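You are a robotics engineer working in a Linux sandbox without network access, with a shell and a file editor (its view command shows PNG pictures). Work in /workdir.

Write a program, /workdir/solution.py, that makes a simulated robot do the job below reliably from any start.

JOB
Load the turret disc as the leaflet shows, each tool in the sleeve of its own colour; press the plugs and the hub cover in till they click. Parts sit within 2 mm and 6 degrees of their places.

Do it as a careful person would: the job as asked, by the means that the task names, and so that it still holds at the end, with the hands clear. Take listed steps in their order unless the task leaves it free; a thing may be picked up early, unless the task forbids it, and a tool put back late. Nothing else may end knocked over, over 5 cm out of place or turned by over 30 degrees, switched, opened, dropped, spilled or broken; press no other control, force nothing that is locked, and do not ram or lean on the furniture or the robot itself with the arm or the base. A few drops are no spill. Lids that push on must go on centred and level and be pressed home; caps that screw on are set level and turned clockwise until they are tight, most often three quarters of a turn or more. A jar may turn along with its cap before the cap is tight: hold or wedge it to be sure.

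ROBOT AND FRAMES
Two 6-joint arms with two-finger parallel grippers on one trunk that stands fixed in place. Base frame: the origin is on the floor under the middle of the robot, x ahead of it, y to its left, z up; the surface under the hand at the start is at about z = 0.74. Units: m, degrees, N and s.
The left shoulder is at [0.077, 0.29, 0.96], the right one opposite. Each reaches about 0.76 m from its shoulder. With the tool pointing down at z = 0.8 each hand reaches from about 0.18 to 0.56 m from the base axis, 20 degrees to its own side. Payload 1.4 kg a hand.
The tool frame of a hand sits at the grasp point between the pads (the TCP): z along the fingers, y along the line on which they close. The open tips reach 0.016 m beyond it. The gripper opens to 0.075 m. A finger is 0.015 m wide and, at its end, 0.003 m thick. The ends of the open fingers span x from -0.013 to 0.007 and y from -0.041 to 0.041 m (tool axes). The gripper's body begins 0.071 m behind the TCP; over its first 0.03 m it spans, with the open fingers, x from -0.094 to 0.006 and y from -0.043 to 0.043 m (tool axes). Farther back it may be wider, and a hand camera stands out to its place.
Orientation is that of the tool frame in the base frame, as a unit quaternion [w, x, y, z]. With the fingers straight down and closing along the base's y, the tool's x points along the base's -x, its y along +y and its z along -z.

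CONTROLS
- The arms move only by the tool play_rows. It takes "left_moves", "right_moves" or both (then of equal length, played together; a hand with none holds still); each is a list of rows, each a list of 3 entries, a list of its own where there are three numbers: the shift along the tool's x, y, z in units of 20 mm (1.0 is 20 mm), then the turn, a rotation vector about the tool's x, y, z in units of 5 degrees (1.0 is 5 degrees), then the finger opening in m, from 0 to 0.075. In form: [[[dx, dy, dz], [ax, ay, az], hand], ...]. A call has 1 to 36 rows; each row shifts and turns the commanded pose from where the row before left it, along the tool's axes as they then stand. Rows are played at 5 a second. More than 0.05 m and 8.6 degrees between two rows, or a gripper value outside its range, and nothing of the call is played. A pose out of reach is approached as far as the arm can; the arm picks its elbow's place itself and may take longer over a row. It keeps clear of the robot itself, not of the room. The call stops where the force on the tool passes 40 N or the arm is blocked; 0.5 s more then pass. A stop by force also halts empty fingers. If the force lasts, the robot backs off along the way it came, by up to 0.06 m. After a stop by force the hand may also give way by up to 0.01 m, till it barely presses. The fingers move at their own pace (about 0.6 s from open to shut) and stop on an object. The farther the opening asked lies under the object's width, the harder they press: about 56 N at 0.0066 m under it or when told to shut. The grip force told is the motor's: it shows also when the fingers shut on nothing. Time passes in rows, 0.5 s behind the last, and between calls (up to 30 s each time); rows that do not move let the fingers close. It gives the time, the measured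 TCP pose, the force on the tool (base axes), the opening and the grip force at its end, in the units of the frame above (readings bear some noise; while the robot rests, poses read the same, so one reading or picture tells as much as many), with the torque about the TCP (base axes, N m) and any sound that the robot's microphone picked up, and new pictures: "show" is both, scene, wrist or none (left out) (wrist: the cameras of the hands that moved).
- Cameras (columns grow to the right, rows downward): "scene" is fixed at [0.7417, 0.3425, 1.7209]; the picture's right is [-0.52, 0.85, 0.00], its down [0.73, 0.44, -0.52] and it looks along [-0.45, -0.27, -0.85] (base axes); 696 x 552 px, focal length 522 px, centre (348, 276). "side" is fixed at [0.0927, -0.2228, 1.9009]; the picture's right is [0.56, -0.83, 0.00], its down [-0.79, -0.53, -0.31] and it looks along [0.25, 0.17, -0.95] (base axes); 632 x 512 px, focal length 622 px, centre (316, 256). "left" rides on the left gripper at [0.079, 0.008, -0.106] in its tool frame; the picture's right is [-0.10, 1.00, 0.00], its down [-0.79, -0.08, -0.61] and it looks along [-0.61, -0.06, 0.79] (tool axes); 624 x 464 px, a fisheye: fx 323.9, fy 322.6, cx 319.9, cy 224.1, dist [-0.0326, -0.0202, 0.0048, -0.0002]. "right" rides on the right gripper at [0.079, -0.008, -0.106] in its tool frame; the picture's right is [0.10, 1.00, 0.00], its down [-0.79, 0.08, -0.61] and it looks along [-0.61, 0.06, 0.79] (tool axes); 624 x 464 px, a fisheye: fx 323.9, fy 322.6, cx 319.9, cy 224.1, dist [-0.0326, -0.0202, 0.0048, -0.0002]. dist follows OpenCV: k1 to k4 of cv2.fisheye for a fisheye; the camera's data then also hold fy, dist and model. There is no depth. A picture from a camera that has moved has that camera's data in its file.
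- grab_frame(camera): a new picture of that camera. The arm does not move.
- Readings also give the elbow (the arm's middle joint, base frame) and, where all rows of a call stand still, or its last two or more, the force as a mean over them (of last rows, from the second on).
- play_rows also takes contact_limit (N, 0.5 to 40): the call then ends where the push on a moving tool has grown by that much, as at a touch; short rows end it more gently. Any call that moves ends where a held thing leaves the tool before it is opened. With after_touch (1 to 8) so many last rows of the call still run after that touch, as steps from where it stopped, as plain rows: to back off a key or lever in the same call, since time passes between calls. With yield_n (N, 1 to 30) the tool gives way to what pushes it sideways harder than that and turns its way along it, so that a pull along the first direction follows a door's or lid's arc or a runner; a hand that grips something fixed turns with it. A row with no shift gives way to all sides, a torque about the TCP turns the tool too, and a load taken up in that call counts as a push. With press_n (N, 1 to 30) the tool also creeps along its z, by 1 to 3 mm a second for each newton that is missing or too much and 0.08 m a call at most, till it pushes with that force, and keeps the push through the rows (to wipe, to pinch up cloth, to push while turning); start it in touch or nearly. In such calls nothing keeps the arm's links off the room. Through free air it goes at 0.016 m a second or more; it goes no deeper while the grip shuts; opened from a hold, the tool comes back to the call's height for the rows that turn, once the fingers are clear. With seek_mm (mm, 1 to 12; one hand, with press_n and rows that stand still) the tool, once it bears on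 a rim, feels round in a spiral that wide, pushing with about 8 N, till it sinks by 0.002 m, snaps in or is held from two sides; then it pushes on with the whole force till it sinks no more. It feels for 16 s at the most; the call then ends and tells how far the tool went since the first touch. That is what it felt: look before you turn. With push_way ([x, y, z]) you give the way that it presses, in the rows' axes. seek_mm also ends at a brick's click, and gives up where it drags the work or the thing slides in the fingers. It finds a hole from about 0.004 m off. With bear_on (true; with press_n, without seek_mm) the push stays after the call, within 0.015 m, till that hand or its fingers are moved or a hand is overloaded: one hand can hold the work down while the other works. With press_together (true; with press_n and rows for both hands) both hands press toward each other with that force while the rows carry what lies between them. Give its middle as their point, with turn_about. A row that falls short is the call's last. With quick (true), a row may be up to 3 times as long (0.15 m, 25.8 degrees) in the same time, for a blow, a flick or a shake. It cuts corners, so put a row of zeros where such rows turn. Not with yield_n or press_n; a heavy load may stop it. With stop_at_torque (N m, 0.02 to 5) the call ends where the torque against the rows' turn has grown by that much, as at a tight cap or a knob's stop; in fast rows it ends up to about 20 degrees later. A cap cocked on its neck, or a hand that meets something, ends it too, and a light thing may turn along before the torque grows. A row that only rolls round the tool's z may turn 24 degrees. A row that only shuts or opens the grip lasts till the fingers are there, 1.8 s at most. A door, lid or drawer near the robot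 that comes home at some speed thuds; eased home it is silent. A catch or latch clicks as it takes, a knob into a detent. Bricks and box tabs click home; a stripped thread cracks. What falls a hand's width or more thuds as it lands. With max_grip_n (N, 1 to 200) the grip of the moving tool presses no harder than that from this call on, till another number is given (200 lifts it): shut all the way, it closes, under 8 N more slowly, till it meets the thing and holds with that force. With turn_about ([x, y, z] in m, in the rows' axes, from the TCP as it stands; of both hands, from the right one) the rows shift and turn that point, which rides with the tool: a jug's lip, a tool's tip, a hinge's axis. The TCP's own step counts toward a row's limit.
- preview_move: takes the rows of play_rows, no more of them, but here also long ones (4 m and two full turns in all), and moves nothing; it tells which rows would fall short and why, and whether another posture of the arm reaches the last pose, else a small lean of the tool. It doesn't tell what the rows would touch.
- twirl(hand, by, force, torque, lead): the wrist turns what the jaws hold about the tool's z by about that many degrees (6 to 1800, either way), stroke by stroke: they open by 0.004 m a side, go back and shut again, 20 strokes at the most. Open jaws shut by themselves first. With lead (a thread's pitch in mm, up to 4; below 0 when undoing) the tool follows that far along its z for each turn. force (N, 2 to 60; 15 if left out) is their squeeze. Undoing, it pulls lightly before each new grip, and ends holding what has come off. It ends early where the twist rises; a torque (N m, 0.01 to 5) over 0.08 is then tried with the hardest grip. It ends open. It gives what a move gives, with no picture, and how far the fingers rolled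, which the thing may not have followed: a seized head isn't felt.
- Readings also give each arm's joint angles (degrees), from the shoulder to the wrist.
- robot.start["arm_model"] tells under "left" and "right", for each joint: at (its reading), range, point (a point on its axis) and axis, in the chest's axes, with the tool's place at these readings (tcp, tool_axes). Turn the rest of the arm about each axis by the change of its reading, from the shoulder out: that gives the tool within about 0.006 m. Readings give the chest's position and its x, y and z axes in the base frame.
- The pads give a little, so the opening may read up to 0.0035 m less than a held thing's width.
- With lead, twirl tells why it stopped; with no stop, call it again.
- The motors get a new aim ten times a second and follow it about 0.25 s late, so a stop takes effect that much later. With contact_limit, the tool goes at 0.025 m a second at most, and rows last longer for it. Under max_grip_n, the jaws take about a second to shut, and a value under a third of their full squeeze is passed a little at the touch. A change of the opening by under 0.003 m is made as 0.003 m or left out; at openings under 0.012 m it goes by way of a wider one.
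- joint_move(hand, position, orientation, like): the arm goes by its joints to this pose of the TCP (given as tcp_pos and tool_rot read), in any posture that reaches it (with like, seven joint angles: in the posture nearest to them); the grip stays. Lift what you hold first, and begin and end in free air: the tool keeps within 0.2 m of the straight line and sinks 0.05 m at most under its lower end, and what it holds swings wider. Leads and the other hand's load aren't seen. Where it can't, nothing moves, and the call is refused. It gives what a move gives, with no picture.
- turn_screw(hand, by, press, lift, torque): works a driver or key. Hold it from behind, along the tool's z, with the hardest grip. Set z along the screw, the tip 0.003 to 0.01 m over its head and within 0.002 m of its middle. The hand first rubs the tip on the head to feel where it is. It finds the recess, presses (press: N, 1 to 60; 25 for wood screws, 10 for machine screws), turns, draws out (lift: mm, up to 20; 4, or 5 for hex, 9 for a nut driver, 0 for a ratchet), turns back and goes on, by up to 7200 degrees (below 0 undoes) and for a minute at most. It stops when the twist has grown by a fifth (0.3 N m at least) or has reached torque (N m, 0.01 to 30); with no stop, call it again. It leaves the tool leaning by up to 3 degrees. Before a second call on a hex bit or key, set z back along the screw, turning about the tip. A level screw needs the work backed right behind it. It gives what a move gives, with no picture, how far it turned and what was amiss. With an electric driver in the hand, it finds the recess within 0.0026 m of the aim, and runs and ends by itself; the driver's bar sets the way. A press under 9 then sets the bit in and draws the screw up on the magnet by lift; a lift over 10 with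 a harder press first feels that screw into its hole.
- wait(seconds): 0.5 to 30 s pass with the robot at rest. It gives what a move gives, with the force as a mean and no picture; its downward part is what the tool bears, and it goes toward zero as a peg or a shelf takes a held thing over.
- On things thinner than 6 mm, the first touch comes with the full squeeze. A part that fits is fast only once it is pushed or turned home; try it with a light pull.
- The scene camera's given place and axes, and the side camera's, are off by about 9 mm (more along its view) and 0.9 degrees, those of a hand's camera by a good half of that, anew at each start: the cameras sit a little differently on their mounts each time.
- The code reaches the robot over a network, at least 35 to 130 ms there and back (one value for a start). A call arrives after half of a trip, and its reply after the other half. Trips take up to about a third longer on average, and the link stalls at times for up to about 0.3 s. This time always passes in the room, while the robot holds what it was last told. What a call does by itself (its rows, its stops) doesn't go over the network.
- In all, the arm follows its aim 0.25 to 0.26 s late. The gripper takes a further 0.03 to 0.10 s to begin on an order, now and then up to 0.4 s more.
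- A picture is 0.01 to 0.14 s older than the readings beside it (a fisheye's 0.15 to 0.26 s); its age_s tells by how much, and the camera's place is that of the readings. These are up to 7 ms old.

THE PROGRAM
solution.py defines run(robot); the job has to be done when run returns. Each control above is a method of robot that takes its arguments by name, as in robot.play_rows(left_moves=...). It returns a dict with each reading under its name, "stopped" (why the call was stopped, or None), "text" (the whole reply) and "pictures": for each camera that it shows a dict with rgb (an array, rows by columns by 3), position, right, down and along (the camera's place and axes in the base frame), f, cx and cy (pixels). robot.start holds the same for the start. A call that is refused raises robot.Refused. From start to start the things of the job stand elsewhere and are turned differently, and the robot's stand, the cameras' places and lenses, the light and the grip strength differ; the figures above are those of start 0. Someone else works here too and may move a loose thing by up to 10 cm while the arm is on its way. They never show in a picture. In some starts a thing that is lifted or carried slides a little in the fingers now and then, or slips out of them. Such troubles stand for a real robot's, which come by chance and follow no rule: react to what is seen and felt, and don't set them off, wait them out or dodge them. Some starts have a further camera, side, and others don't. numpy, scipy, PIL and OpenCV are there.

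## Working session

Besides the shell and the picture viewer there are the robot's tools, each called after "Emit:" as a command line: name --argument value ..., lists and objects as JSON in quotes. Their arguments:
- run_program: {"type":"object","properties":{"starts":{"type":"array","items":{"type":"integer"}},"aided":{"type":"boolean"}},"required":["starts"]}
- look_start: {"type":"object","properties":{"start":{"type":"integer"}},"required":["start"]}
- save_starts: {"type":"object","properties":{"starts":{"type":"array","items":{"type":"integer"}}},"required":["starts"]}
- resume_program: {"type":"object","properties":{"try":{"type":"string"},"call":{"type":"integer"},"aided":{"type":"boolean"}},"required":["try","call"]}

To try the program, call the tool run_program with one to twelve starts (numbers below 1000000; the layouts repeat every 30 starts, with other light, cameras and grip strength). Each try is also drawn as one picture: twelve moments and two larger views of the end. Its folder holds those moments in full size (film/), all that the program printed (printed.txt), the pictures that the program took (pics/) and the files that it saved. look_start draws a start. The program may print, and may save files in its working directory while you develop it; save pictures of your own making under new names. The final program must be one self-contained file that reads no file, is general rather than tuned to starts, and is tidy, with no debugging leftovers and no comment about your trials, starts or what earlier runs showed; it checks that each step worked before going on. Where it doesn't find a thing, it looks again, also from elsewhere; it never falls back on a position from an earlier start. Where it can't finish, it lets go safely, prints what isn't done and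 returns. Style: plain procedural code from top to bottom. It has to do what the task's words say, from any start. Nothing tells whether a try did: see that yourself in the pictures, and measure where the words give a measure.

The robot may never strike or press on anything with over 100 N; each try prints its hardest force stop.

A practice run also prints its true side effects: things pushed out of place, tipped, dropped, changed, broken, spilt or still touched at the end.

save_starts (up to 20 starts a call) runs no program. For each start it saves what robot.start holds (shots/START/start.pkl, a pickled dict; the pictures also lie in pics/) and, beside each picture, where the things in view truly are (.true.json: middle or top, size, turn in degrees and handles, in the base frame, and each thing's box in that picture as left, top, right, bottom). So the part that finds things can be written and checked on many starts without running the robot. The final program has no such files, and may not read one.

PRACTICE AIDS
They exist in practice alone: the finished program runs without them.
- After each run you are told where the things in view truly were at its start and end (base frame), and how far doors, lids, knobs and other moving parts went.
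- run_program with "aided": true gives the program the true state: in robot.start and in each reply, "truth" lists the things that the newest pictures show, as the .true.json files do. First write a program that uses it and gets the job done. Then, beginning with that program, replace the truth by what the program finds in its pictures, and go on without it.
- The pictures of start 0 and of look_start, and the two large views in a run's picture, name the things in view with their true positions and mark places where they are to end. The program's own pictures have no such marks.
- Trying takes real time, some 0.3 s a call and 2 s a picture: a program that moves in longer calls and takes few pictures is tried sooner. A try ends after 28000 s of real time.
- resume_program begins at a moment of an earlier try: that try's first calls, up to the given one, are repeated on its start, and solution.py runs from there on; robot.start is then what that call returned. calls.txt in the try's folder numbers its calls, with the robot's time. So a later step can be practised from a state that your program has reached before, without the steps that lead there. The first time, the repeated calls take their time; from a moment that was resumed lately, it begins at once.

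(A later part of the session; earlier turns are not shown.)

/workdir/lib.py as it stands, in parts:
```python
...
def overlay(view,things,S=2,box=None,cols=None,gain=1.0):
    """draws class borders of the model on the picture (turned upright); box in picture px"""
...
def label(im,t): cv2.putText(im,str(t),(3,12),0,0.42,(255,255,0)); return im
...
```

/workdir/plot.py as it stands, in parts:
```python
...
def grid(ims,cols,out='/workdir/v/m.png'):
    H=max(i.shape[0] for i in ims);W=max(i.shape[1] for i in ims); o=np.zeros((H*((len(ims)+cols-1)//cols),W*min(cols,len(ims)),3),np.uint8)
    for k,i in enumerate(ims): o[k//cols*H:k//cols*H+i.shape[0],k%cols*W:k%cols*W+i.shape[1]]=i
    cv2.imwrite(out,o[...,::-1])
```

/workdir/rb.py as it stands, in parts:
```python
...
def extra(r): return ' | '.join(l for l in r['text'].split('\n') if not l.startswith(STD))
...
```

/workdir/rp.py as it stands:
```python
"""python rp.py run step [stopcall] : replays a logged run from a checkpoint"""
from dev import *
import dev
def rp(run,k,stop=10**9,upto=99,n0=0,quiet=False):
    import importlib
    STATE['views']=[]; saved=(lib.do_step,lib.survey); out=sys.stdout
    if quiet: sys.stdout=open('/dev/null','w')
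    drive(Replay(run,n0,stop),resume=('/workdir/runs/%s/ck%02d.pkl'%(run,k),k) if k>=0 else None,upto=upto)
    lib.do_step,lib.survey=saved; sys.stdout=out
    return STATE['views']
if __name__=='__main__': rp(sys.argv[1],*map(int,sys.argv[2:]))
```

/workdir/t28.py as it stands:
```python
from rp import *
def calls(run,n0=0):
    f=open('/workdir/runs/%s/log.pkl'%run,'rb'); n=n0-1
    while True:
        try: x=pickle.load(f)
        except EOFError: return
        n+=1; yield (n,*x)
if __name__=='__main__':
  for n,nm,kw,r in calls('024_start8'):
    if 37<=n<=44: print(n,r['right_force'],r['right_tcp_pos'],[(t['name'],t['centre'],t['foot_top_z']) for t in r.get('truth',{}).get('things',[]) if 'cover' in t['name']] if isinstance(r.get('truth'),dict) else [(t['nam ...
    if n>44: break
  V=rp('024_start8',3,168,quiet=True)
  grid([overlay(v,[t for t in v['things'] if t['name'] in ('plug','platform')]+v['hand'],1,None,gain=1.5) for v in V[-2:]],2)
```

```bash
cd /workdir; awk -v a=575 -v b=640 '$1+0>=a&&$1+0<=b' runs/025_start0/out.txt | cut -c1-200; echo; awk -v a=292 -v b=315 '$1+0>=a&&$1+0<=b' runs/025_start0/out.txt | cut -c1-200
```

```text
 576   dip (-0.6 -0.4 2.2) (0.3 -0.1 -12.8)
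 577   slide (1.2 0.4 -1.0)
 580   observe (-0.1 0.1 0.7) [-0.1 0.0 -0.1] 0.76 823
 580   seated? (0.1 -0.5 0.5) [0.1 0.2 0.0] 0.73 0.47
 580 STEP 16 green tool 3 sim 1100 real 1131 cpu 79
 580 PLAN green tool 3 right c0.2 lean8 j456 -48,1,-1>-32,2,1 gap8 at (445.2 -407.8 744.2)
 580 travel right 2 0 2 6
 582   observe (0.8 -1.9 -1.4) [-0.5 -0.9 -0.4] 0.56 286
 582   confirm (0.0 -0.1 -0.0) 0.31 0.73 seen 2.88
 583   observe (-0.1 0.1 0.0) [0.1 0.0 0.1] 0.55 287
 583   confirm (0.0 0.1 -0.0) 0.49 0.73 seen 3.19
 585   down (2.2 -0.8 3.9)
 587   shut (-0.3 -0.1 -1.1) width 13.7
 588 travel right 5 0 1 6
 590   observe (0.4 -2.9 -0.5) [0.1 0.2 0.2] 0.76 1153
 590   grip (-0.7 -0.3 -1.0) [0.6 2.2 -0.1] ['0.33', '0.27']
 592   observe (0.8 -0.9 0.2) [0.1 0.3 0.1] 0.76 1114
 592   grip (-0.6 -0.3 -2.3) [0.4 2.2 -0.1] ['0.32', '0.25']
 596   dip (11.2 -15.7 7.6) (17.2 -10.9 -2.7)
 597   push (25.5 -17.2 -7.9)
 598   slide (20.1 -9.1 27.3)
 600   slide (20.3 -9.9 26.8)
 602   slide (19.7 -9.6 26.2)
 607   observe (-1.6 2.3 -0.3) [-0.4 -0.5 -0.2] 0.77 1045
 607   seated? (-0.1 0.3 13.8) [0.0 0.0 0.0] 0.27 -0.24
 607 PLAN green tool 3 right c0.2 lean8 j456 -29,2,1>-31,2,1 gap8 at (444.4 -113.8 820.8)
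 607 travel right 2 0 1 6
 609   observe (0.1 -1.1 -0.4) [-0.2 0.1 0.1] 0.78 1004
 609   confirm (3.3 0.8 -0.0) -0.27 0.30 seen 2.99
 609 LOST green tool
 609 travel right 1 0 1 6
 610 travel left 1 0 1 6
 611   observe (0.1 -0.3 -0.4) [0.0 -0.0 0.1] 0.78 1180
 611 travel left 1 0 1 6
 612 travel right 1 0 1 6
 613   observe (-0.3 -0.2 0.6) [-0.2 -0.1 -0.1] 0.77 940
 613 travel right 1 0 1 6
 614   observe (-0.5 -1.5 -1.8) [-0.3 0.0 0.1] 0.73 938
 614 travel right 1 0 1 6
 615   observe (-0.2 -0.5 -0.7) [-0.1 0.0 -0.0] 0.76 1162
 615 travel right 1 0 1 6
 616 travel left 1 0 1 6
 617   observe (-0.6 0.8 -0.6) [-0.0 0.2 -0.1] 0.76 1220
 617 travel left 1 0 1 6
 618   observe (-0.8 1.6 0.4) [-0.0 -0.0 0.0] 0.78 83
 618 travel left 1 0 1 6
 619   observe (0.4 0.1 0.7) [-0.1 -0.1 -0.0] 0.76 493
 619 travel left 1 0 1 6
 620   observe (0.4 -0.4 -0.6) [-0.0 0.1 -0.1] 0.75 954
 620 travel left 1 0 1 6
 621   observe (-0.4 -1.0 -1.1) [-0.1 0.1 -0.1] 0.77 932
 621 travel left 1 0 1 6
 622   observe (0.5 0.2 -0.4) [0.0 -0.0 0.1] 0.77 1166
 622 travel left 1 0 1 6
 623   observe (-0.5 -0.2 0.2) [-0.2 0.0 -0.0] 0.75 907
 623 travel left 1 0 1 6
 624   observe (0.2 -0.1 0.1) [-0.0 -0.1 0.1] 0.77 735
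 624 travel left 1 0 1 6
 625   observe (0.6 0.7 0.4) [0.0 -0.1 0.1] 0.77 83
 625 travel left 1 0 1 6
 626   observe (-0.1 -0.1 -0.3) [0.0 -0.1 0.0] 0.80 23
 626 travel left 1 0 1 6
 627 travel right 1 0 1 6
 628   observe (-0.5 -0.7 -1.4) [-0.2 0.2 -0.2] 0.73 1234
 628 travel right 1 0 1 6
 629   observe (4.0 -2.1 0.1) [-0.3 -0.7 -0.4] 0.65 265
 629 travel right 1 0 1 6
 630   observe (1.8 0.1 -1.4) [-0.1 -0.1 -0.2] 0.70 754
 630 travel right 1 0 1 6
 631   observe (0.4 -0.2 -1.8) [-0.2 0.2 -0.3] 0.71 986
 631 travel right 1 0 1 6
 632   observe (-0.6 0.5 -0.8) [-0.1 0.1 -0.2] 0.74 1090
 632 travel right 1 0 1 6
 633   observe (0.0 -0.2 0.3) [-0.1 -0.1 -0.1] 0.77 911
 633 travel right 1 0 1 6
 634   observe (-0.0 -0.6 -0.7) [-0.1 -0.0 0.0] 0.76 1145
 634 travel right 1 0 1 6
 635   observe (-0.6 -0.7 -1.7) [-0.3 0.0 -0.0] 0.73 945
 635 travel right 1 0 1 6
 636   observe (1.6 -2.9 -1.3) [-0.5 -1.1 -0.3] 0.63 211
 636 travel right 1 0 1 6
 637   observe (2.1 0.0 -4.4) [-0.4 -0.4 -0.2] 0.52 72
 637 STEP 17 red tool 0 sim 1254 real 1256 cpu 86
 638 PLAN red tool 0 right c0.2 lean8 j456 -45,0,-8>-42,1,-3 gap8 at (445.3 -462.3 744.2)
 638 travel right 1 0 1 6
 639   observe (0.8 -1.8 -2.7) [-0.8 -0.8 -0.5] 0.53 163
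 639   confirm (-0.1 0.3 -0.0) 0.30 0.69 seen 2.09
 640   observe (0.9 -0.1 -0.6) [-0.3 -0.1 -0.3] 0.54 166
 640   confirm (-0.0 0.1 -0.0) 0.35 0.64 seen 2.24

 292   observe (-1.2 0.7 2.3) [-0.3 0.1 -0.1] 0.77 416
 292   confirm (0.1 -0.1 0.0) 0.56 0.80 seen 0.84
 293   observe (0.0 -0.2 -0.6) [-0.0 -0.1 -0.1] 0.73 431
 293   confirm (-0.0 -0.1 -0.0) 0.60 0.79 seen 0.86
 296   down (-0.4 1.1 6.8)
 300   shut (-0.5 0.6 -1.6) width 43.9
 301 travel left 7 0 1 6
 303   observe (-1.5 -1.6 -0.8) [-0.0 -0.0 0.1] 0.73 432
 303   grip (0.6 -0.3 2.0) [-0.4 -2.8 -0.4] ['0.75']
 304     ! stopped in row 6 (left hand): the force on the tool passed its limit at 40 N (the readings are from after the stop); the commanded pose is now the measured one stops so far: 2, the hardest 
 305   observe (0.3 0.8 0.4) [-0.3 -0.3 -0.0] 0.68 345
 305   grip (0.7 -0.2 1.8) [-0.4 -2.9 -0.4] ['0.71']
 309   dip (1.4 -2.0 0.6) (0.1 -1.3 -7.2)
 310   slide (0.6 -1.0 5.2)
 312   slide (0.7 0.0 -0.2)
 315   observe (0.3 -0.5 -0.3) [0.1 -0.1 0.2] 0.71 456
 315   seated? (-0.4 -0.1 -1.3) [0.2 -0.5 -0.4] 0.78 0.78
 315 STEP 8 holder 0 sim 602 real 677 cpu 60
```

```bash
cd /workdir; export OMP_NUM_THREADS=1 OPENBLAS_NUM_THREADS=1; cat > t30.py <<'E'
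from t28 import *
V=rp('025_start0',16,608,quiet=True)
ims=[]
for v in V:
    if v['n'] in (583,590,592,607):
        ims.append(label(overlay(v,[t for t in v['things'] if t['name'] in('green tool',)]+v['hand'][:2],2,(170,60,470,330),gain=1.5),v['n']))
grid(ims,2)
for n,nm,kw,r in calls('025_start0'):
    if 586<=n<=598 or 302<=n<=305:
        h='right' if n>500 else 'left'
        print(n,nm,len(kw.get(h+'_moves',[])),r[h+'_tcp_pos'],r[h+'_force'],r[h+'_width'],r[h+'_gripper_force'],r['stopped'],r['time'])
    if n>598: break
E
python t30.py
```

```text
302 play_rows 7 [0.5198, 0.2278, 0.8908] [-6.6, 1.5, -7.5] 0.0439 56.5 None 579.5
303 play_rows 10 [0.3799, 0.0402, 0.8999] [2.0, -1.8, -3.6] 0.0438 56.5 None 582.0
304 play_rows 6 [0.3806, 0.0401, 0.8592] [-0.3, 0.2, 0.2] 0.0438 56.3 stopped in row 6 (left hand): the force on the tool passed its limit at 40 N (the readings are from after the stop); the commanded pose is now the measured one 584.0
305 play_rows 5 [0.3801, 0.0401, 0.8592] [-2.2, 1.7, -2.2] 0.0438 56.1 None 585.6
586 play_rows 3 [0.4388, -0.4019, 0.8075] [-0.2, -0.9, 0.8] 0.0301 0.1 None 1112.1
587 play_rows 1 [0.4388, -0.4017, 0.807] [1.0, -0.9, 0.3] 0.0137 55.8 None 1113.1
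588 play_rows 7 [0.4358, -0.4004, 0.8465] [2.1, -0.7, -1.8] 0.0139 56.3 None 1115.1
589 play_rows 6 [0.4329, -0.4, 0.9204] [0.1, 0.3, -2.6] 0.0139 55.9 None 1117.0
590 play_rows 12 [0.4464, -0.13, 0.9297] [2.0, -3.3, -1.0] 0.0139 55.9 None 1120.0
591 play_rows 5 [0.4486, -0.1276, 0.911] [-4.2, -5.6, -1.6] 0.0139 55.9 None 1121.7
592 play_rows 6 [0.4468, -0.1265, 0.9109] [3.6, -5.2, 0.4] 0.0139 55.9 None 1123.5
593 play_rows 4 [0.4453, -0.1248, 0.9112] [3.6, -8.4, -0.4] 0.0139 55.9 None 1125.1
594 play_rows 4 [0.4441, -0.1234, 0.9111] [11.9, -8.2, 3.6] 0.0141 55.9 None 1126.5
595 play_rows 4 [0.4431, -0.1223, 0.9109] [8.3, -11.4, 3.4] 0.0143 56.1 None 1127.9
596 play_rows 6 [0.4474, -0.1185, 0.9005] [8.7, -10.1, 4.6] 0.0144 56.3 None 1129.7
597 play_rows 9 [0.4587, -0.126, 0.8956] [6.4, 3.3, 8.1] 0.0139 56.2 None 1132.2
598 play_rows 13 [0.4493, -0.1188, 0.8933] [8.4, -12.8, 13.0] 0.0141 55.8 None 1135.4
```

View /workdir/v/m.png

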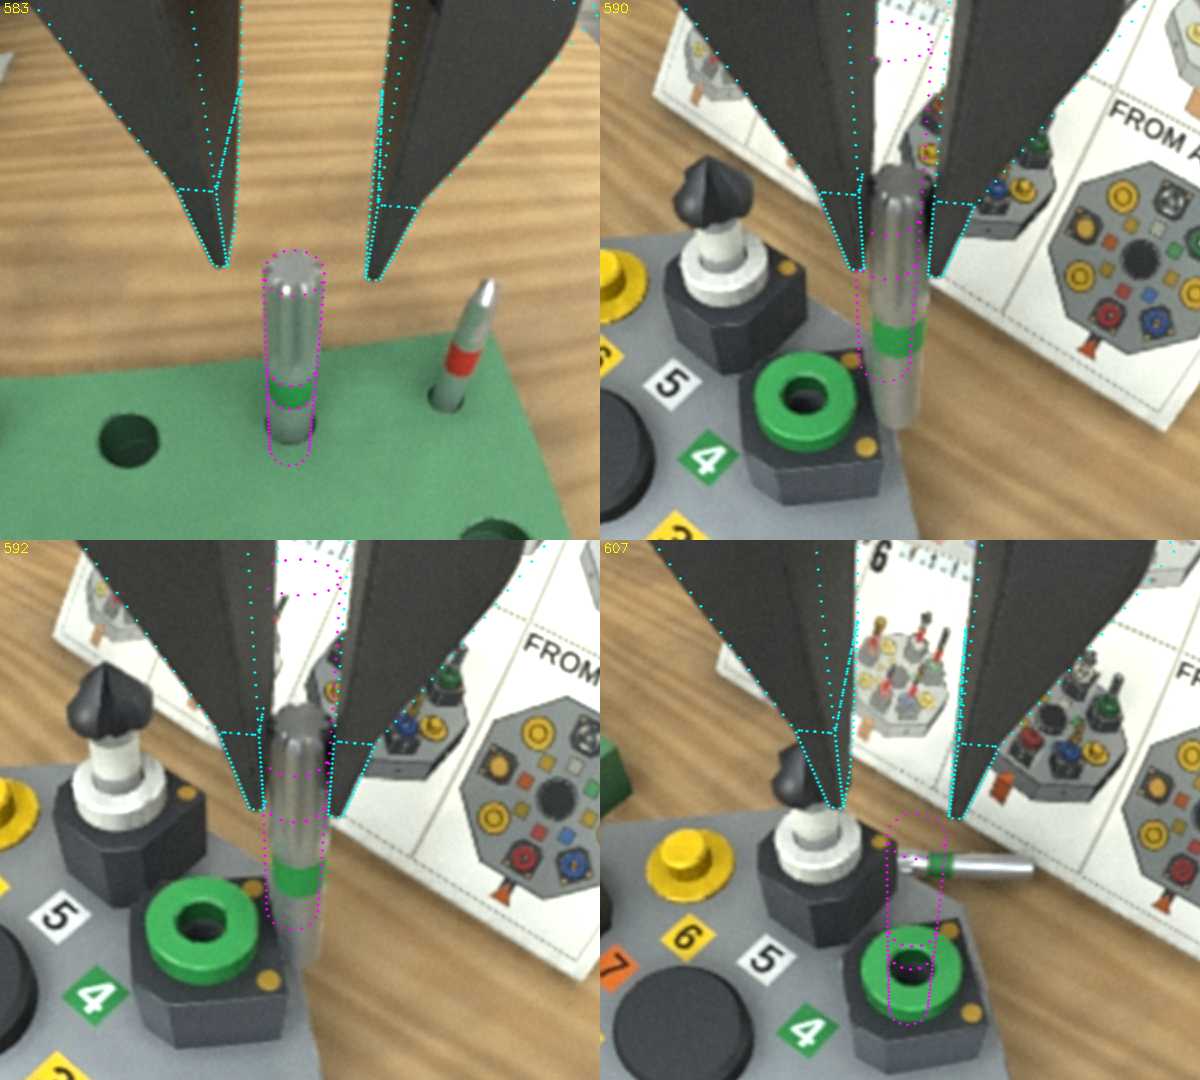

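```bash
cd /workdir; grep -h "left the tool" -B3 -A1 runs/025_start*/out.txt | cut -c1-170; echo; awk -v a=410 -v b=445 '$1+0>=a&&$1+0<=b' runs/025_start3/out.txt | grep -v travel | cut -c1-150; echo; awk -v a=525 -v b=560 '$1+0>=a&&$1+0<=b' runs/025_start3/out.txt | grep -v travel| cut -c1-150
```

```text
 525   down (1.0 -1.0 4.6)
 527   shut (0.2 -0.7 -1.3) width 27.1
 528 travel right 7 0 1 6
 529     ! stopped in row 5 (right hand): the held thing left the tool; the commanded pose is now the measured one stops so far: 2, the hardest at 40 N | stopped in row 5
 530   observe (0.4 -0.1 0.7) [-0.2 -0.1 -0.1] 0.78 779
--
 302   down (0.4 0.9 5.0)
 304   shut (0.5 -1.1 0.3) width 30.4
 305 travel right 7 0 1 6
 306     ! stopped in row 5 (right hand): the held thing left the tool; the commanded pose is now the measured one stopped in row 5 (right hand): the held thing left the 
 307   observe (-0.1 -0.5 0.5) [-0.2 0.5 0.2] 0.74 563
--
 304   down (0.5 -0.6 3.5)
 308   shut (0.6 -0.6 2.5) width 30.7
 309 travel right 7 0 1 6
 310     ! stopped in row 4 (right hand): the held thing left the tool; the commanded pose is now the measured one stopped in row 4 (right hand): the held thing left the 
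 311   observe (-1.6 -0.2 -0.6) [-0.1 0.3 0.1] 0.79 832
--
 337   down (1.8 -0.3 4.5)
 339   shut (-0.6 -1.4 -1.0) width 30.9
 340 travel right 7 0 1 6
 341     ! stopped in row 5 (right hand): the held thing left the tool; the commanded pose is now the measured one stops so far: 2 | stopped in row 5 (right hand): the he
 342   observe (-0.3 -1.3 -0.9) [-0.2 0.2 -0.0] 0.77 805
--
 474   down (1.3 -1.6 6.2)
 478   shut (1.1 0.1 -0.5) width 27.3
 479 travel left 7 0 1 6
 481     ! stopped in row 4 (left hand): the held thing left the tool; the commanded pose is now the measured one heard: thud | stops so far: 2 | stopped in row 4 (left h
 481   observe (-0.3 0.4 -0.8) [-0.0 0.1 -0.1] 0.78 847

 411   shut (-0.2 -0.1 0.1) width 31.1
 414   observe (-2.2 0.5 -1.6) [0.0 0.4 -0.1] 0.75 836
 414   grip (-0.9 0.5 0.5) [0.1 0.4 -0.0] ['0.71']
 416   observe (-0.2 -0.2 -0.0) [0.1 0.0 0.0] 0.73 787
 416   grip (-0.9 0.5 0.6) [0.1 0.2 -0.0] ['0.72']
 420   dip (0.3 -1.2 3.3) (0.5 1.3 -3.9)
 421   slide (0.7 1.5 -0.8)
 424   observe (0.5 -0.3 -0.2) [0.0 0.0 0.1] 0.74 847
 424   seated? (0.0 -0.1 -0.6) [-0.0 -0.0 0.0] 0.74 0.88
 424 STEP 14 white tool 4 sim 829 real 875 cpu 65
 424 PLAN white tool 4 left c7.8 lean44 j456 -68,-15,-10>-74,2,9 gap8 at (642.2 8.0 740.1)
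 427   observe (-2.5 3.1 1.6) [-0.6 0.7 1.1] 0.27 176
 427   confirm (0.5 5.6 -0.0) -0.31 0.24 seen 0.94
 427 LOST white tool
 428   observe (-1.0 0.2 0.0) [0.0 0.2 0.1] 0.75 968
 429   observe (-1.6 -0.4 -0.5) [0.0 0.2 -0.1] 0.75 899
 431   observe (-1.2 -0.9 -1.3) [-0.2 0.4 -0.1] 0.71 1279
 432   observe (-1.4 0.8 -0.4) [0.1 0.2 0.1] 0.77 1145
 432 PLAN white tool 4 left c7.8 lean44 j456 -68,-16,-10>-74,2,9 gap8 at (642.9 8.8 740.0)
 434   observe (-0.7 -3.2 1.0) [-1.1 -0.4 1.2] 0.21 133
 434   confirm (4.4 1.3 -0.0) -0.38 0.25 seen 1.04
 434 LOST white tool
 435   observe (0.3 -0.6 1.4) [0.1 0.5 0.1] 0.75 946
 436   observe (-1.3 -0.7 -0.9) [0.0 0.2 -0.0] 0.74 887
 438   observe (-1.1 -0.4 -1.1) [-0.2 0.3 -0.1] 0.72 1283
 439   observe (-1.7 0.8 -0.6) [0.1 0.3 0.1] 0.77 1136
 439 PLAN white tool 4 left c7.8 lean44 j456 -68,-16,-10>-74,2,9 gap8 at (642.8 8.6 740.0)
 441   observe (0.8 2.4 4.5) [-0.9 0.4 1.0] 0.17 107
 441   confirm (-4.5 1.7 -0.0) -0.88 0.15 seen 0.82
 441 LOST white tool
 442   observe (-0.5 1.8 0.0) [0.4 -0.5 -1.5] 0.17 224
 443   observe (-1.6 -0.5 -0.6) [0.0 0.2 -0.0] 0.74 908
 445   observe (-1.0 -0.6 -1.1) [-0.2 0.3 -0.1] 0.72 1277

 526   dip (0.9 -0.4 4.2) (0.2 -0.2 -10.6)
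 527   slide (0.3 0.3 0.5)
 530   observe (-0.2 -0.1 0.3) [-0.1 0.1 0.0] 0.77 785
 530   seated? (-0.1 0.2 -0.7) [-0.1 0.4 -0.0] 0.67 0.19
 530 STEP 17 red tool 0 sim 1116 real 1089 cpu 80
 530 PLAN red tool 0 right c0.6 lean14 j456 -34,0,5>-40,-1,-3 gap8 at (553.8 -437.8 744.2)
 532   observe (1.2 -1.0 -1.8) [-0.2 -0.9 -0.3] 0.54 179
 532   confirm (-0.6 0.1 -0.0) 0.54 0.73 seen 2.29
 533   observe (0.2 0.7 -1.0) [-0.3 0.0 -0.3] 0.52 191
 533   confirm (-0.1 0.1 -0.0) 0.63 0.77 seen 2.52
 537   down (0.5 -1.8 6.2)
 541   shut (-1.2 0.9 -0.7) width 8.9
 544   observe (-1.2 -0.3 -1.5) [0.1 0.4 0.1] 0.74 1002
 544   grip (-1.9 -0.5 -0.0) [0.7 -3.2 -0.2] ['0.34', '0.24']
 546   observe (1.2 -1.0 0.5) [-0.1 0.3 0.2] 0.75 1028
 546   grip (0.3 -0.5 0.8) [0.8 -2.1 -0.2] ['0.32', '0.28']
 550   dip (-13.3 -8.9 -5.0) (-13.1 4.6 -39.0)
 551   slide (-7.2 11.6 -10.8)
 554   observe (-1.7 1.1 -0.5) [0.0 -0.3 -0.2] 0.74 1032
 554   seated? (-0.2 -0.0 5.9) [-0.2 -0.0 -0.0] 0.31 -0.12
 554 PLAN red tool 0 right c0.2 lean8 j456 -29,0,-3>-30,-1,-3 gap8 at (393.1 -34.8 812.9)
 556   observe (-1.4 0.2 -1.3) [0.0 0.3 0.0] 0.74 1053
 556   confirm (3.7 1.8 0.0) -0.12 0.31 seen 1.98
 556 LOST red tool
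 558   observe (-1.2 0.1 -0.9) [0.1 0.3 0.2] 0.74 1049
 560   observe (-1.8 -0.1 -1.6) [-0.2 0.3 -0.0] 0.68 1219
```

```bash
cd /workdir; export OMP_NUM_THREADS=1 OPENBLAS_NUM_THREADS=1; grep "left the tool" runs/025_start*/out.txt | cut -c1-90; cat > t30.py <<'E'
from t28 import *
V=rp('025_start3',17,556,quiet=True)
ims=[]
for v in V:
    if v['n'] in (544,546,554):
        ims.append(label(overlay(v,[t for t in v['things'] if t['name'] in('red tool',)]+v['hand'][:2],2,(200,60,440,330),gain=1.5),v['n']))
V=rp('025_start3',14,442,quiet=True)
for v in V:
    if v['n'] in (427,434,441):
        ims.append(label(overlay(v,[t for t in v['things'] if t['name'] not in('table',)]+v['hand'][:2],1,(70,0,550,464),gain=1.3),v['n']))
grid(ims,3)
E
python t30.py
```

```text
runs/025_start0/out.txt: 529     ! stopped in row 5 (right hand): the held thing left the 
runs/025_start1/out.txt: 306     ! stopped in row 5 (right hand): the held thing left the 
runs/025_start3/out.txt: 310     ! stopped in row 4 (right hand): the held thing left the 
runs/025_start8/out.txt: 341     ! stopped in row 5 (right hand): the held thing left the 
runs/025_start8/out.txt: 481     ! stopped in row 4 (left hand): the held thing left the t
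```

View /workdir/v/m.png

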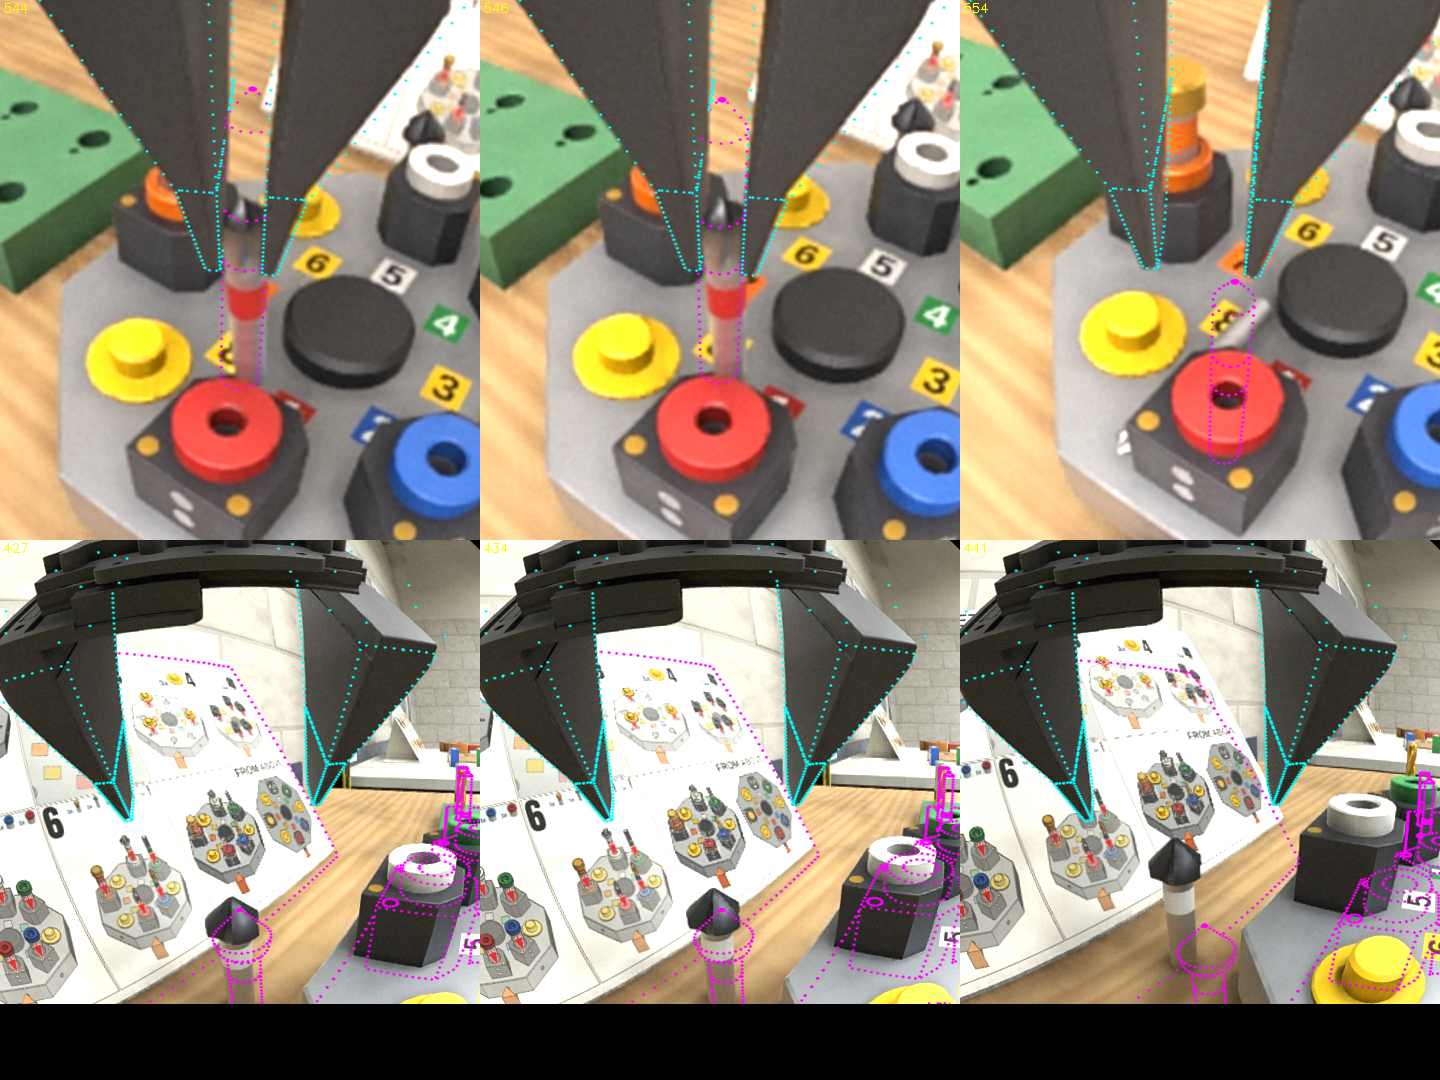

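```bash
cd /workdir; export OMP_NUM_THREADS=1 OPENBLAS_NUM_THREADS=1; cat > t30.py <<'E'
from t28 import *
for n,nm,kw,r in calls('025_start3'):
    if n in (425,426,427,428,433,434,435,440,441,442):
        h='left'
        print(n,nm,list(kw)[0],len(kw.get(h+'_moves',[])),r[h+'_tcp_pos'],r[h+'_joint angles'],r[h+'_force'],r['stopped'],r['time'],[p['age_s'] for p in r['pictures'].values()],extra(r)[:200])
        if n in(427,441): print(np.array([np.r_[m[0],m[1]] for m in kw['left_moves']]).round(2))
    if n>442: break
E
python t30.py; awk -v a=424 -v b=442 '$1+0>=a&&$1+0<=b' runs/025_start3/out.txt | grep travel
```

```text
425 play_rows right_moves 0 [0.2635, 0.4842, 1.0178] [-43.5, 7.8, 0.0, 87.2, 81.9, 88.9, 4.5] [0.1, 0.6, -0.1] None 830.5 [] 
426 play_rows right_moves 0 [0.2635, 0.4841, 1.0178] [-43.5, 7.8, 0.0, 87.2, 81.9, 88.9, 4.5] [0.0, 1.5, 0.0] None 834.3 [] 
427 play_rows left_moves 23 [0.6355, -0.0117, 0.9031] [25.1, 65.6, 0.0, 32.0, 35.6, 74.0, -10.7] [-6.4, 3.9, -0.7] None 839.6 [0.179] 
[[-0.52 -0.52  0.13  0.11 -0.21  0.44]
 [-0.99 -1.08  0.29  0.24 -0.4   0.87]
 [-1.17 -1.38  0.44  0.32 -0.47  1.06]
 [-1.11 -1.4   0.53  0.34 -0.45  1.03]
 [-1.05 -1.42  0.6   0.36 -0.43  1.  ]
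 [-0.99 -1.43  0.67  0.37 -0.41  0.97]
 [-0.93 -1.44  0.73  0.39 -0.4   0.94]
 [-0.87 -1.45  0.78  0.4  -0.39  0.91]
 [-0.82 -1.46  0.82  0.42 -0.38  0.88]
 [-0.76 -1.47  0.86  0.43 -0.37  0.86]
 [-0.71 -1.47  0.89  0.44 -0.36  0.83]
 [-0.66 -1.48  0.92  0.45 -0.35  0.81]
 [-0.62 -1.49  0.94  0.46 -0.35  0.79]
 [-0.57 -1.5   0.96  0.47 -0.35  0.77]
 [-0.53 -1.5   0.97  0.48 -0.34  0.74]
 [-0.49 -1.51  0.98  0.48 -0.34  0.72]
 [-0.46 -1.52  0.98  0.49 -0.34  0.7 ]
 [-0.43 -1.53  0.98  0.5  -0.34  0.68]
 [-0.4  -1.54  0.98  0.5  -0.35  0.67]
 [-0.3  -1.23  0.79  0.4  -0.28  0.52]
 [-0.15 -0.61  0.4   0.2  -0.14  0.26]
 [ 0.    0.    0.    0.    0.    0.  ]
 [ 0.    0.    0.    0.    0.    0.  ]]
428 play_rows left_moves 12 [0.4721, 0.2105, 0.9546] [12.2, 34.3, 0.0, 64.8, 70.2, 91.0, 4.1] [5.8, -1.4, 3.0] None 842.8 [0.192] 
433 play_rows right_moves 0 [0.265, 0.4821, 1.0166] [-43.2, 7.7, 0.0, 87.7, 81.5, 88.7, 4.8] [-0.3, -0.3, -0.7] None 861.6 [] 
434 play_rows left_moves 23 [0.6374, -0.011, 0.9029] [24.9, 66.8, 0.0, 29.6, 36.9, 73.8, -10.8] [-10.9, 5.7, -1.0] None 867.1 [0.174] 
435 play_rows left_moves 12 [0.4735, 0.2107, 0.9571] [12.1, 34.9, 0.0, 63.2, 71.3, 90.8, 4.2] [5.5, -0.9, 2.2] None 870.3 [0.187] 
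440 play_rows right_moves 0 [0.2653, 0.4829, 1.0158] [-43.2, 8.0, 0.0, 87.5, 81.5, 88.7, 4.5] [1.5, -0.1, -0.4] None 889.0 [] 
441 play_rows left_moves 23 [0.6383, -0.0113, 0.9111] [25.0, 67.4, 0.0, 26.7, 38.9, 73.9, -10.9] [-11.4, 5.3, -1.0] None 894.3 [0.184] 
[[-0.52 -0.52  0.13  0.11 -0.21  0.44]
 [-0.99 -1.07  0.29  0.24 -0.4   0.86]
 [-1.17 -1.37  0.44  0.32 -0.47  1.05]
 [-1.11 -1.4   0.52  0.34 -0.45  1.02]
 [-1.05 -1.41  0.6   0.36 -0.43  0.99]
 [-0.99 -1.42  0.67  0.37 -0.41  0.96]
 [-0.93 -1.43  0.73  0.39 -0.4   0.93]
 [-0.88 -1.44  0.78  0.4  -0.39  0.91]
 [-0.82 -1.45  0.82  0.41 -0.38  0.88]
 [-0.77 -1.46  0.86  0.43 -0.37  0.86]
 [-0.71 -1.47  0.89  0.44 -0.36  0.83]
 [-0.67 -1.47  0.92  0.45 -0.35  0.81]
 [-0.62 -1.48  0.94  0.46 -0.35  0.79]
 [-0.57 -1.49  0.96  0.47 -0.35  0.76]
 [-0.53 -1.49  0.97  0.47 -0.35  0.74]
 [-0.49 -1.5   0.98  0.48 -0.34  0.72]
 [-0.46 -1.51  0.98  0.49 -0.34  0.7 ]
 [-0.43 -1.52  0.98  0.49 -0.35  0.68]
 [-0.4  -1.53  0.98  0.5  -0.35  0.67]
 [-0.3  -1.22  0.79  0.4  -0.28  0.52]
 [-0.15 -0.61  0.4   0.2  -0.14  0.26]
 [ 0.    0.    0.    0.    0.    0.  ]
 [ 0.    0.    0.    0.    0.    0.  ]]
442 play_rows left_moves 12 [0.4754, 0.2089, 0.9583] [12.3, 34.9, 0.0, 62.9, 71.1, 91.1, 4.3] [6.2, -1.9, 2.8] None 897.4 [0.2] 
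 424 travel right 2 0 1 6
 426 travel left 1 0 1 6
 427 travel left 1 0 1 6
 428 travel left 1 0 1 6
 429 travel left 1 0 1 6
 430 travel right 1 0 1 6
 431 travel right 1 0 1 6
 432 travel right 1 0 1 6
 433 travel left 1 0 1 6
 434 travel left 1 0 1 6
 435 travel left 1 0 1 6
 436 travel left 1 0 1 6
 437 travel right 1 0 1 6
 438 travel right 1 0 1 6
 439 travel right 1 0 1 6
 440 travel left 1 0 1 6
 441 travel left 1 0 1 6
 442 travel left 1 0 1 6
```

```bash
cd /workdir; awk -v a=278 -v b=326 '$1+0>=a&&$1+0<=b' runs/025_start4/out.txt | grep -v travel | cut -c1-190; echo; awk -v a=512 -v b=535 '$1+0>=a&&$1+0<=b' runs/025_start4/out.txt | grep -v travel| cut -c1-190; grep "seated" runs/025_start4/out.txt
```

```text
 279   shut (1.4 0.2 -1.5) width 44.0
 282   observe (-1.8 -0.1 -1.7) [-0.3 0.1 0.3] 0.76 742
 282   grip (-0.6 0.1 0.4) [0.2 0.5 0.1] ['0.71']
 284   observe (0.4 0.2 4.6) [0.3 0.3 -0.1] 0.71 541
 284   grip (-0.6 0.2 0.2) [0.1 1.2 0.3] ['0.73']
 287   dip (0.2 -0.0 3.1) (0.2 -0.1 -1.5)
 288   push (-5.6 -0.9 -33.8)
 289   slide (0.7 -0.6 5.5)
 291   slide (1.2 -0.1 5.9)
 293   slide (0.6 -1.1 4.6)
 297     ! None left hand out of reach, approached as far as the arm can: row 1 (row 1: the arm can't take that pose from this posture; short by 0.0 m and 3.0 degrees) | stops so far: 2
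 298   observe (-0.3 -1.3 -4.6) [-0.2 -0.1 0.1] 0.69 536
 298   seated? (0.1 -0.3 0.2) [0.4 -0.3 -0.7] 0.72 0.81
 298 STEP 8 holder 0 sim 607 real 708 cpu 55
 298 PLAN holder 0 left c5.4 lean26 j456 -49,9,25>-87,-11,-18 gap8 at (620.3 230.9 739.9) STAGED (350.0 240.0)
 300   observe (-2.2 0.6 -1.0) [0.3 0.1 0.1] 0.73 163
 300   confirm (-0.3 -0.0 0.0) 0.65 0.76 seen 0.91
 301   observe (0.1 -1.2 -1.2) [-0.1 -0.1 0.3] 0.67 161
 301   confirm (0.1 0.1 -0.1) 0.63 0.75 seen 0.89
 305   down (1.7 -0.7 1.6)
 309   shut (-0.4 -0.8 -0.3) width 44.0
 312   observe (-1.8 -0.2 -0.8) [0.1 0.1 -0.3] 0.73 435
 312   grip (-0.4 0.2 0.3) [0.2 -0.6 -0.0] ['0.73']
 314   observe (0.2 -0.4 2.1) [-0.0 -0.1 0.0] 0.70 231
 314   grip (-0.4 0.2 -0.3) [0.1 -0.6 0.2] ['0.68', '0.58']
 321   observe (-0.9 -0.4 -2.4) [0.2 0.5 0.0] 0.69 397
 321   confirm (0.2 -0.0 0.0) 0.59 0.71 seen 0.90
 321 PLAN holder 0 left c1.0 lean8 j456 -58,5,69>-32,-8,-40 gap8 at (350.5 238.6 740.0)
 323   observe (-1.5 -1.2 -0.5) [-0.4 0.1 -0.6] 0.71 267
 323   confirm (-0.1 0.0 -0.0) 0.51 0.75 seen 0.86
 324   observe (1.0 0.2 0.4) [0.4 0.3 0.6] 0.38 121
 324   confirm (3.0 3.9 0.0) -0.00 0.16 seen 0.86
 324 LOST holder
 326   observe (1.1 -0.1 0.6) [-0.0 0.3 -0.0] 0.74 430

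 513   shut (-0.3 -1.1 0.4) width 26.9
 516   observe (-1.4 0.1 -1.2) [-0.3 0.3 -0.2] 0.77 674
 516   grip (1.9 0.4 -2.8) [0.5 -1.2 -0.3] ['0.60', '0.49']
 518   observe (-0.4 -0.6 1.1) [0.1 0.3 0.3] 0.77 727
 518   grip (1.9 0.4 -2.9) [0.5 -0.5 -0.3] ['0.59', '0.49']
 522   dip (-8.2 -2.0 -2.2) (14.4 8.1 -4.5)
 523   slide (44.2 22.8 12.9)
 524     ! stopped in row 10 (right hand): the arm was blocked; the commanded pose is now the measured one stops so far: 3 | stopped in row 10 (right hand): the arm was blocked; the commande
 525   slide (43.7 22.4 10.9)
 526     ! stopped in row 16 (right hand): the arm was blocked; the commanded pose is now the measured one stops so far: 4 | stopped in row 16 (right hand): the arm was blocked; the commande
 527   slide (42.0 23.7 11.6)
 532   observe (-0.6 -2.2 -1.7) [0.0 -0.1 0.2] 0.72 724
 532   seated? (-0.1 0.3 -4.0) [-0.3 -0.1 -0.0] 0.17 -0.64
 532 PLAN white tool 4 right c3.6 lean32 j456 -56,0,3>-55,0,3 gap8 at (550.8 -46.2 803.0)
 533   observe (3.9 0.3 5.8) [-1.3 1.7 0.1] 0.61 476
 533   confirm (-7.2 -2.2 -0.0) -0.48 0.20 seen 0.82
 533 LOST white tool
 535   observe (-0.4 -0.5 -1.1) [0.3 -0.0 0.2] 0.72 710
  42   seated? (0.6 0.1 -0.4) [-0.9 0.9 0.0] 0.83 0.58
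  67   seated? (0.4 0.7 -0.2) [-0.8 1.5 -0.0] 0.79 0.84
  88   seated? (0.3 -0.1 0.2) [0.2 1.0 0.0] 0.76 0.70
 115   seated? (0.6 -0.1 0.7) [0.2 1.0 -0.0] 0.77 0.61
 171   seated? (0.8 -0.3 0.1) [-0.1 0.1 -0.1] 0.77 0.59
 220   seated? (-0.2 0.5 -0.5) [-0.5 0.2 0.3] 0.75 0.70
 250   seated? (0.1 0.2 0.2) [-0.4 -0.3 0.1] 0.73 0.55
 298   seated? (0.1 -0.3 0.2) [0.4 -0.3 -0.7] 0.72 0.81
 373   seated? (-0.5 0.1 -0.1) [-0.0 -0.6 -0.0] 0.72 0.68
 411   seated? (-0.0 -0.2 -0.2) [0.1 -0.2 -0.0] 0.78 0.85
 433   seated? (-0.0 0.1 -0.6) [-0.1 -0.1 0.0] 0.77 0.90
 453   seated? (-0.0 0.4 0.1) [-0.2 0.1 -0.0] 0.76 0.87
 474   seated? (0.3 -0.3 -3.6) [0.2 -0.1 -0.0] 0.17 0.05
 532   seated? (-0.1 0.3 -4.0) [-0.3 -0.1 -0.0] 0.17 -0.64
 582   seated? (0.1 0.1 -0.8) [0.0 -0.2 -0.0] 0.72 0.50
 603   seated? (-0.3 0.4 -0.7) [0.0 0.5 -0.0] 0.79 0.25
 631   seated? (-0.0 -0.3 5.8) [-0.1 -0.4 -0.0] 0.25 0.32
 682   seated? (-0.1 0.1 -0.2) [0.2 0.1 0.0] 0.66 0.44
```

```bash
cd /workdir; export OMP_NUM_THREADS=1 OPENBLAS_NUM_THREADS=1; cat > t30.py <<'E'
from t28 import *
V=rp('025_start4',8,330,quiet=True)
ims=[]
for v in V:
    if v['n'] in (321,323,324):
        ims.append(label(overlay(v,[t for t in v['things'] if t['name'] not in('table',)]+v['hand'][:2],1,(70,0,550,464),gain=1.3),v['n']))
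V=rp('025_start4',14,533,quiet=True)
for v in V:
    if v['n'] in (516,518,532):
        ims.append(label(overlay(v,[t for t in v['things'] if t['name'] in('white tool',)]+v['hand'][:2],2,(200,60,440,330),gain=1.3),v['n']))
grid(ims,3)
for n,nm,kw,r in calls('025_start4'):
    if 321<=n<=325 or 516<=n<=523:
        h='left' if n<400 else 'right'
        print(n,nm,len(kw.get(h+'_moves',[])),r[h+'_tcp_pos'],r[h+'_joint angles'],r[h+'_force'],r['stopped'],r['time'],[p['age_s'] for p in r['pictures'].values()],extra(r)[:200])
    if n>524: break
E
python t30.py
```

```text
321 play_rows 8 [0.3471, 0.2411, 0.8273] [8.3, 2.3, 0.0, 141.6, 9.7, 79.3, -18.5] [-0.1, 0.0, -1.5] None 647.5 [0.207] stops so far: 2
322 play_rows 5 [0.3349, 0.2453, 0.8654] [7.6, -6.0, 0.0, 138.9, 21.3, 79.0, -19.1] [0.7, 0.1, -3.4] None 649.5 [] stops so far: 2
323 play_rows 17 [0.352, 0.2356, 0.8564] [7.6, 10.3, 0.0, 121.8, 42.2, 95.4, 68.5] [-1.4, 0.4, -0.3] None 653.5 [0.202] stops so far: 2
324 play_rows 7 [0.369, 0.2347, 0.8235] [6.9, 15.1, 0.0, 124.9, 31.0, 94.5, 68.3] [0.4, 0.4, 2.9] None 655.5 [0.228] stops so far: 2
325 play_rows 5 [0.3573, 0.2408, 0.8613] [6.0, 8.6, 0.0, 122.7, 40.3, 94.5, 67.5] [-0.7, -0.5, -2.1] None 657.3 [] stops so far: 2
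516 play_rows 14 [0.5513, -0.049, 0.9419] [27.4, 53.0, 0.0, 38.1, 60.7, 89.9, -3.7] [-0.7, -0.1, -1.1] None 1043.8 [0.208] stops so far: 2
517 play_rows 4 [0.5564, -0.045, 0.9246] [27.4, 56.2, 0.0, 35.7, 60.6, 89.6, -3.5] [-4.7, -2.7, -2.8] None 1045.3 [] stops so far: 2
518 play_rows 6 [0.557, -0.0446, 0.9236] [27.3, 57.3, 0.0, 34.0, 61.7, 89.6, -3.2] [-4.0, -1.6, 1.8] None 1047.1 [0.205] stops so far: 2
519 play_rows 3 [0.5575, -0.0458, 0.9225] [27.1, 57.2, 0.0, 34.4, 61.3, 89.4, -3.3] [-5.0, -2.2, 4.0] None 1048.4 [] stops so far: 2
520 play_rows 3 [0.5582, -0.0462, 0.922] [27.0, 57.6, 0.0, 33.7, 61.7, 88.9, -3.9] [-0.2, 1.3, 8.8] None 1049.6 [] stops so far: 2
521 play_rows 3 [0.5583, -0.0462, 0.9201] [27.0, 58.0, 0.0, 33.3, 62.0, 89.0, -3.7] [4.1, 2.0, 11.5] None 1051.0 [] stops so far: 2
522 play_rows 5 [0.5757, -0.0386, 0.9186] [26.9, 57.8, 0.0, 35.5, 55.6, 89.1, -3.7] [2.2, 0.2, 8.7] None 1052.5 [] stops so far: 2
523 play_rows 7 [0.5981, -0.0262, 0.8993] [27.0, 57.2, 0.0, 43.3, 42.3, 89.1, -3.3] [0.3, 0.8, 6.2] None 1054.5 [] stops so far: 2
```

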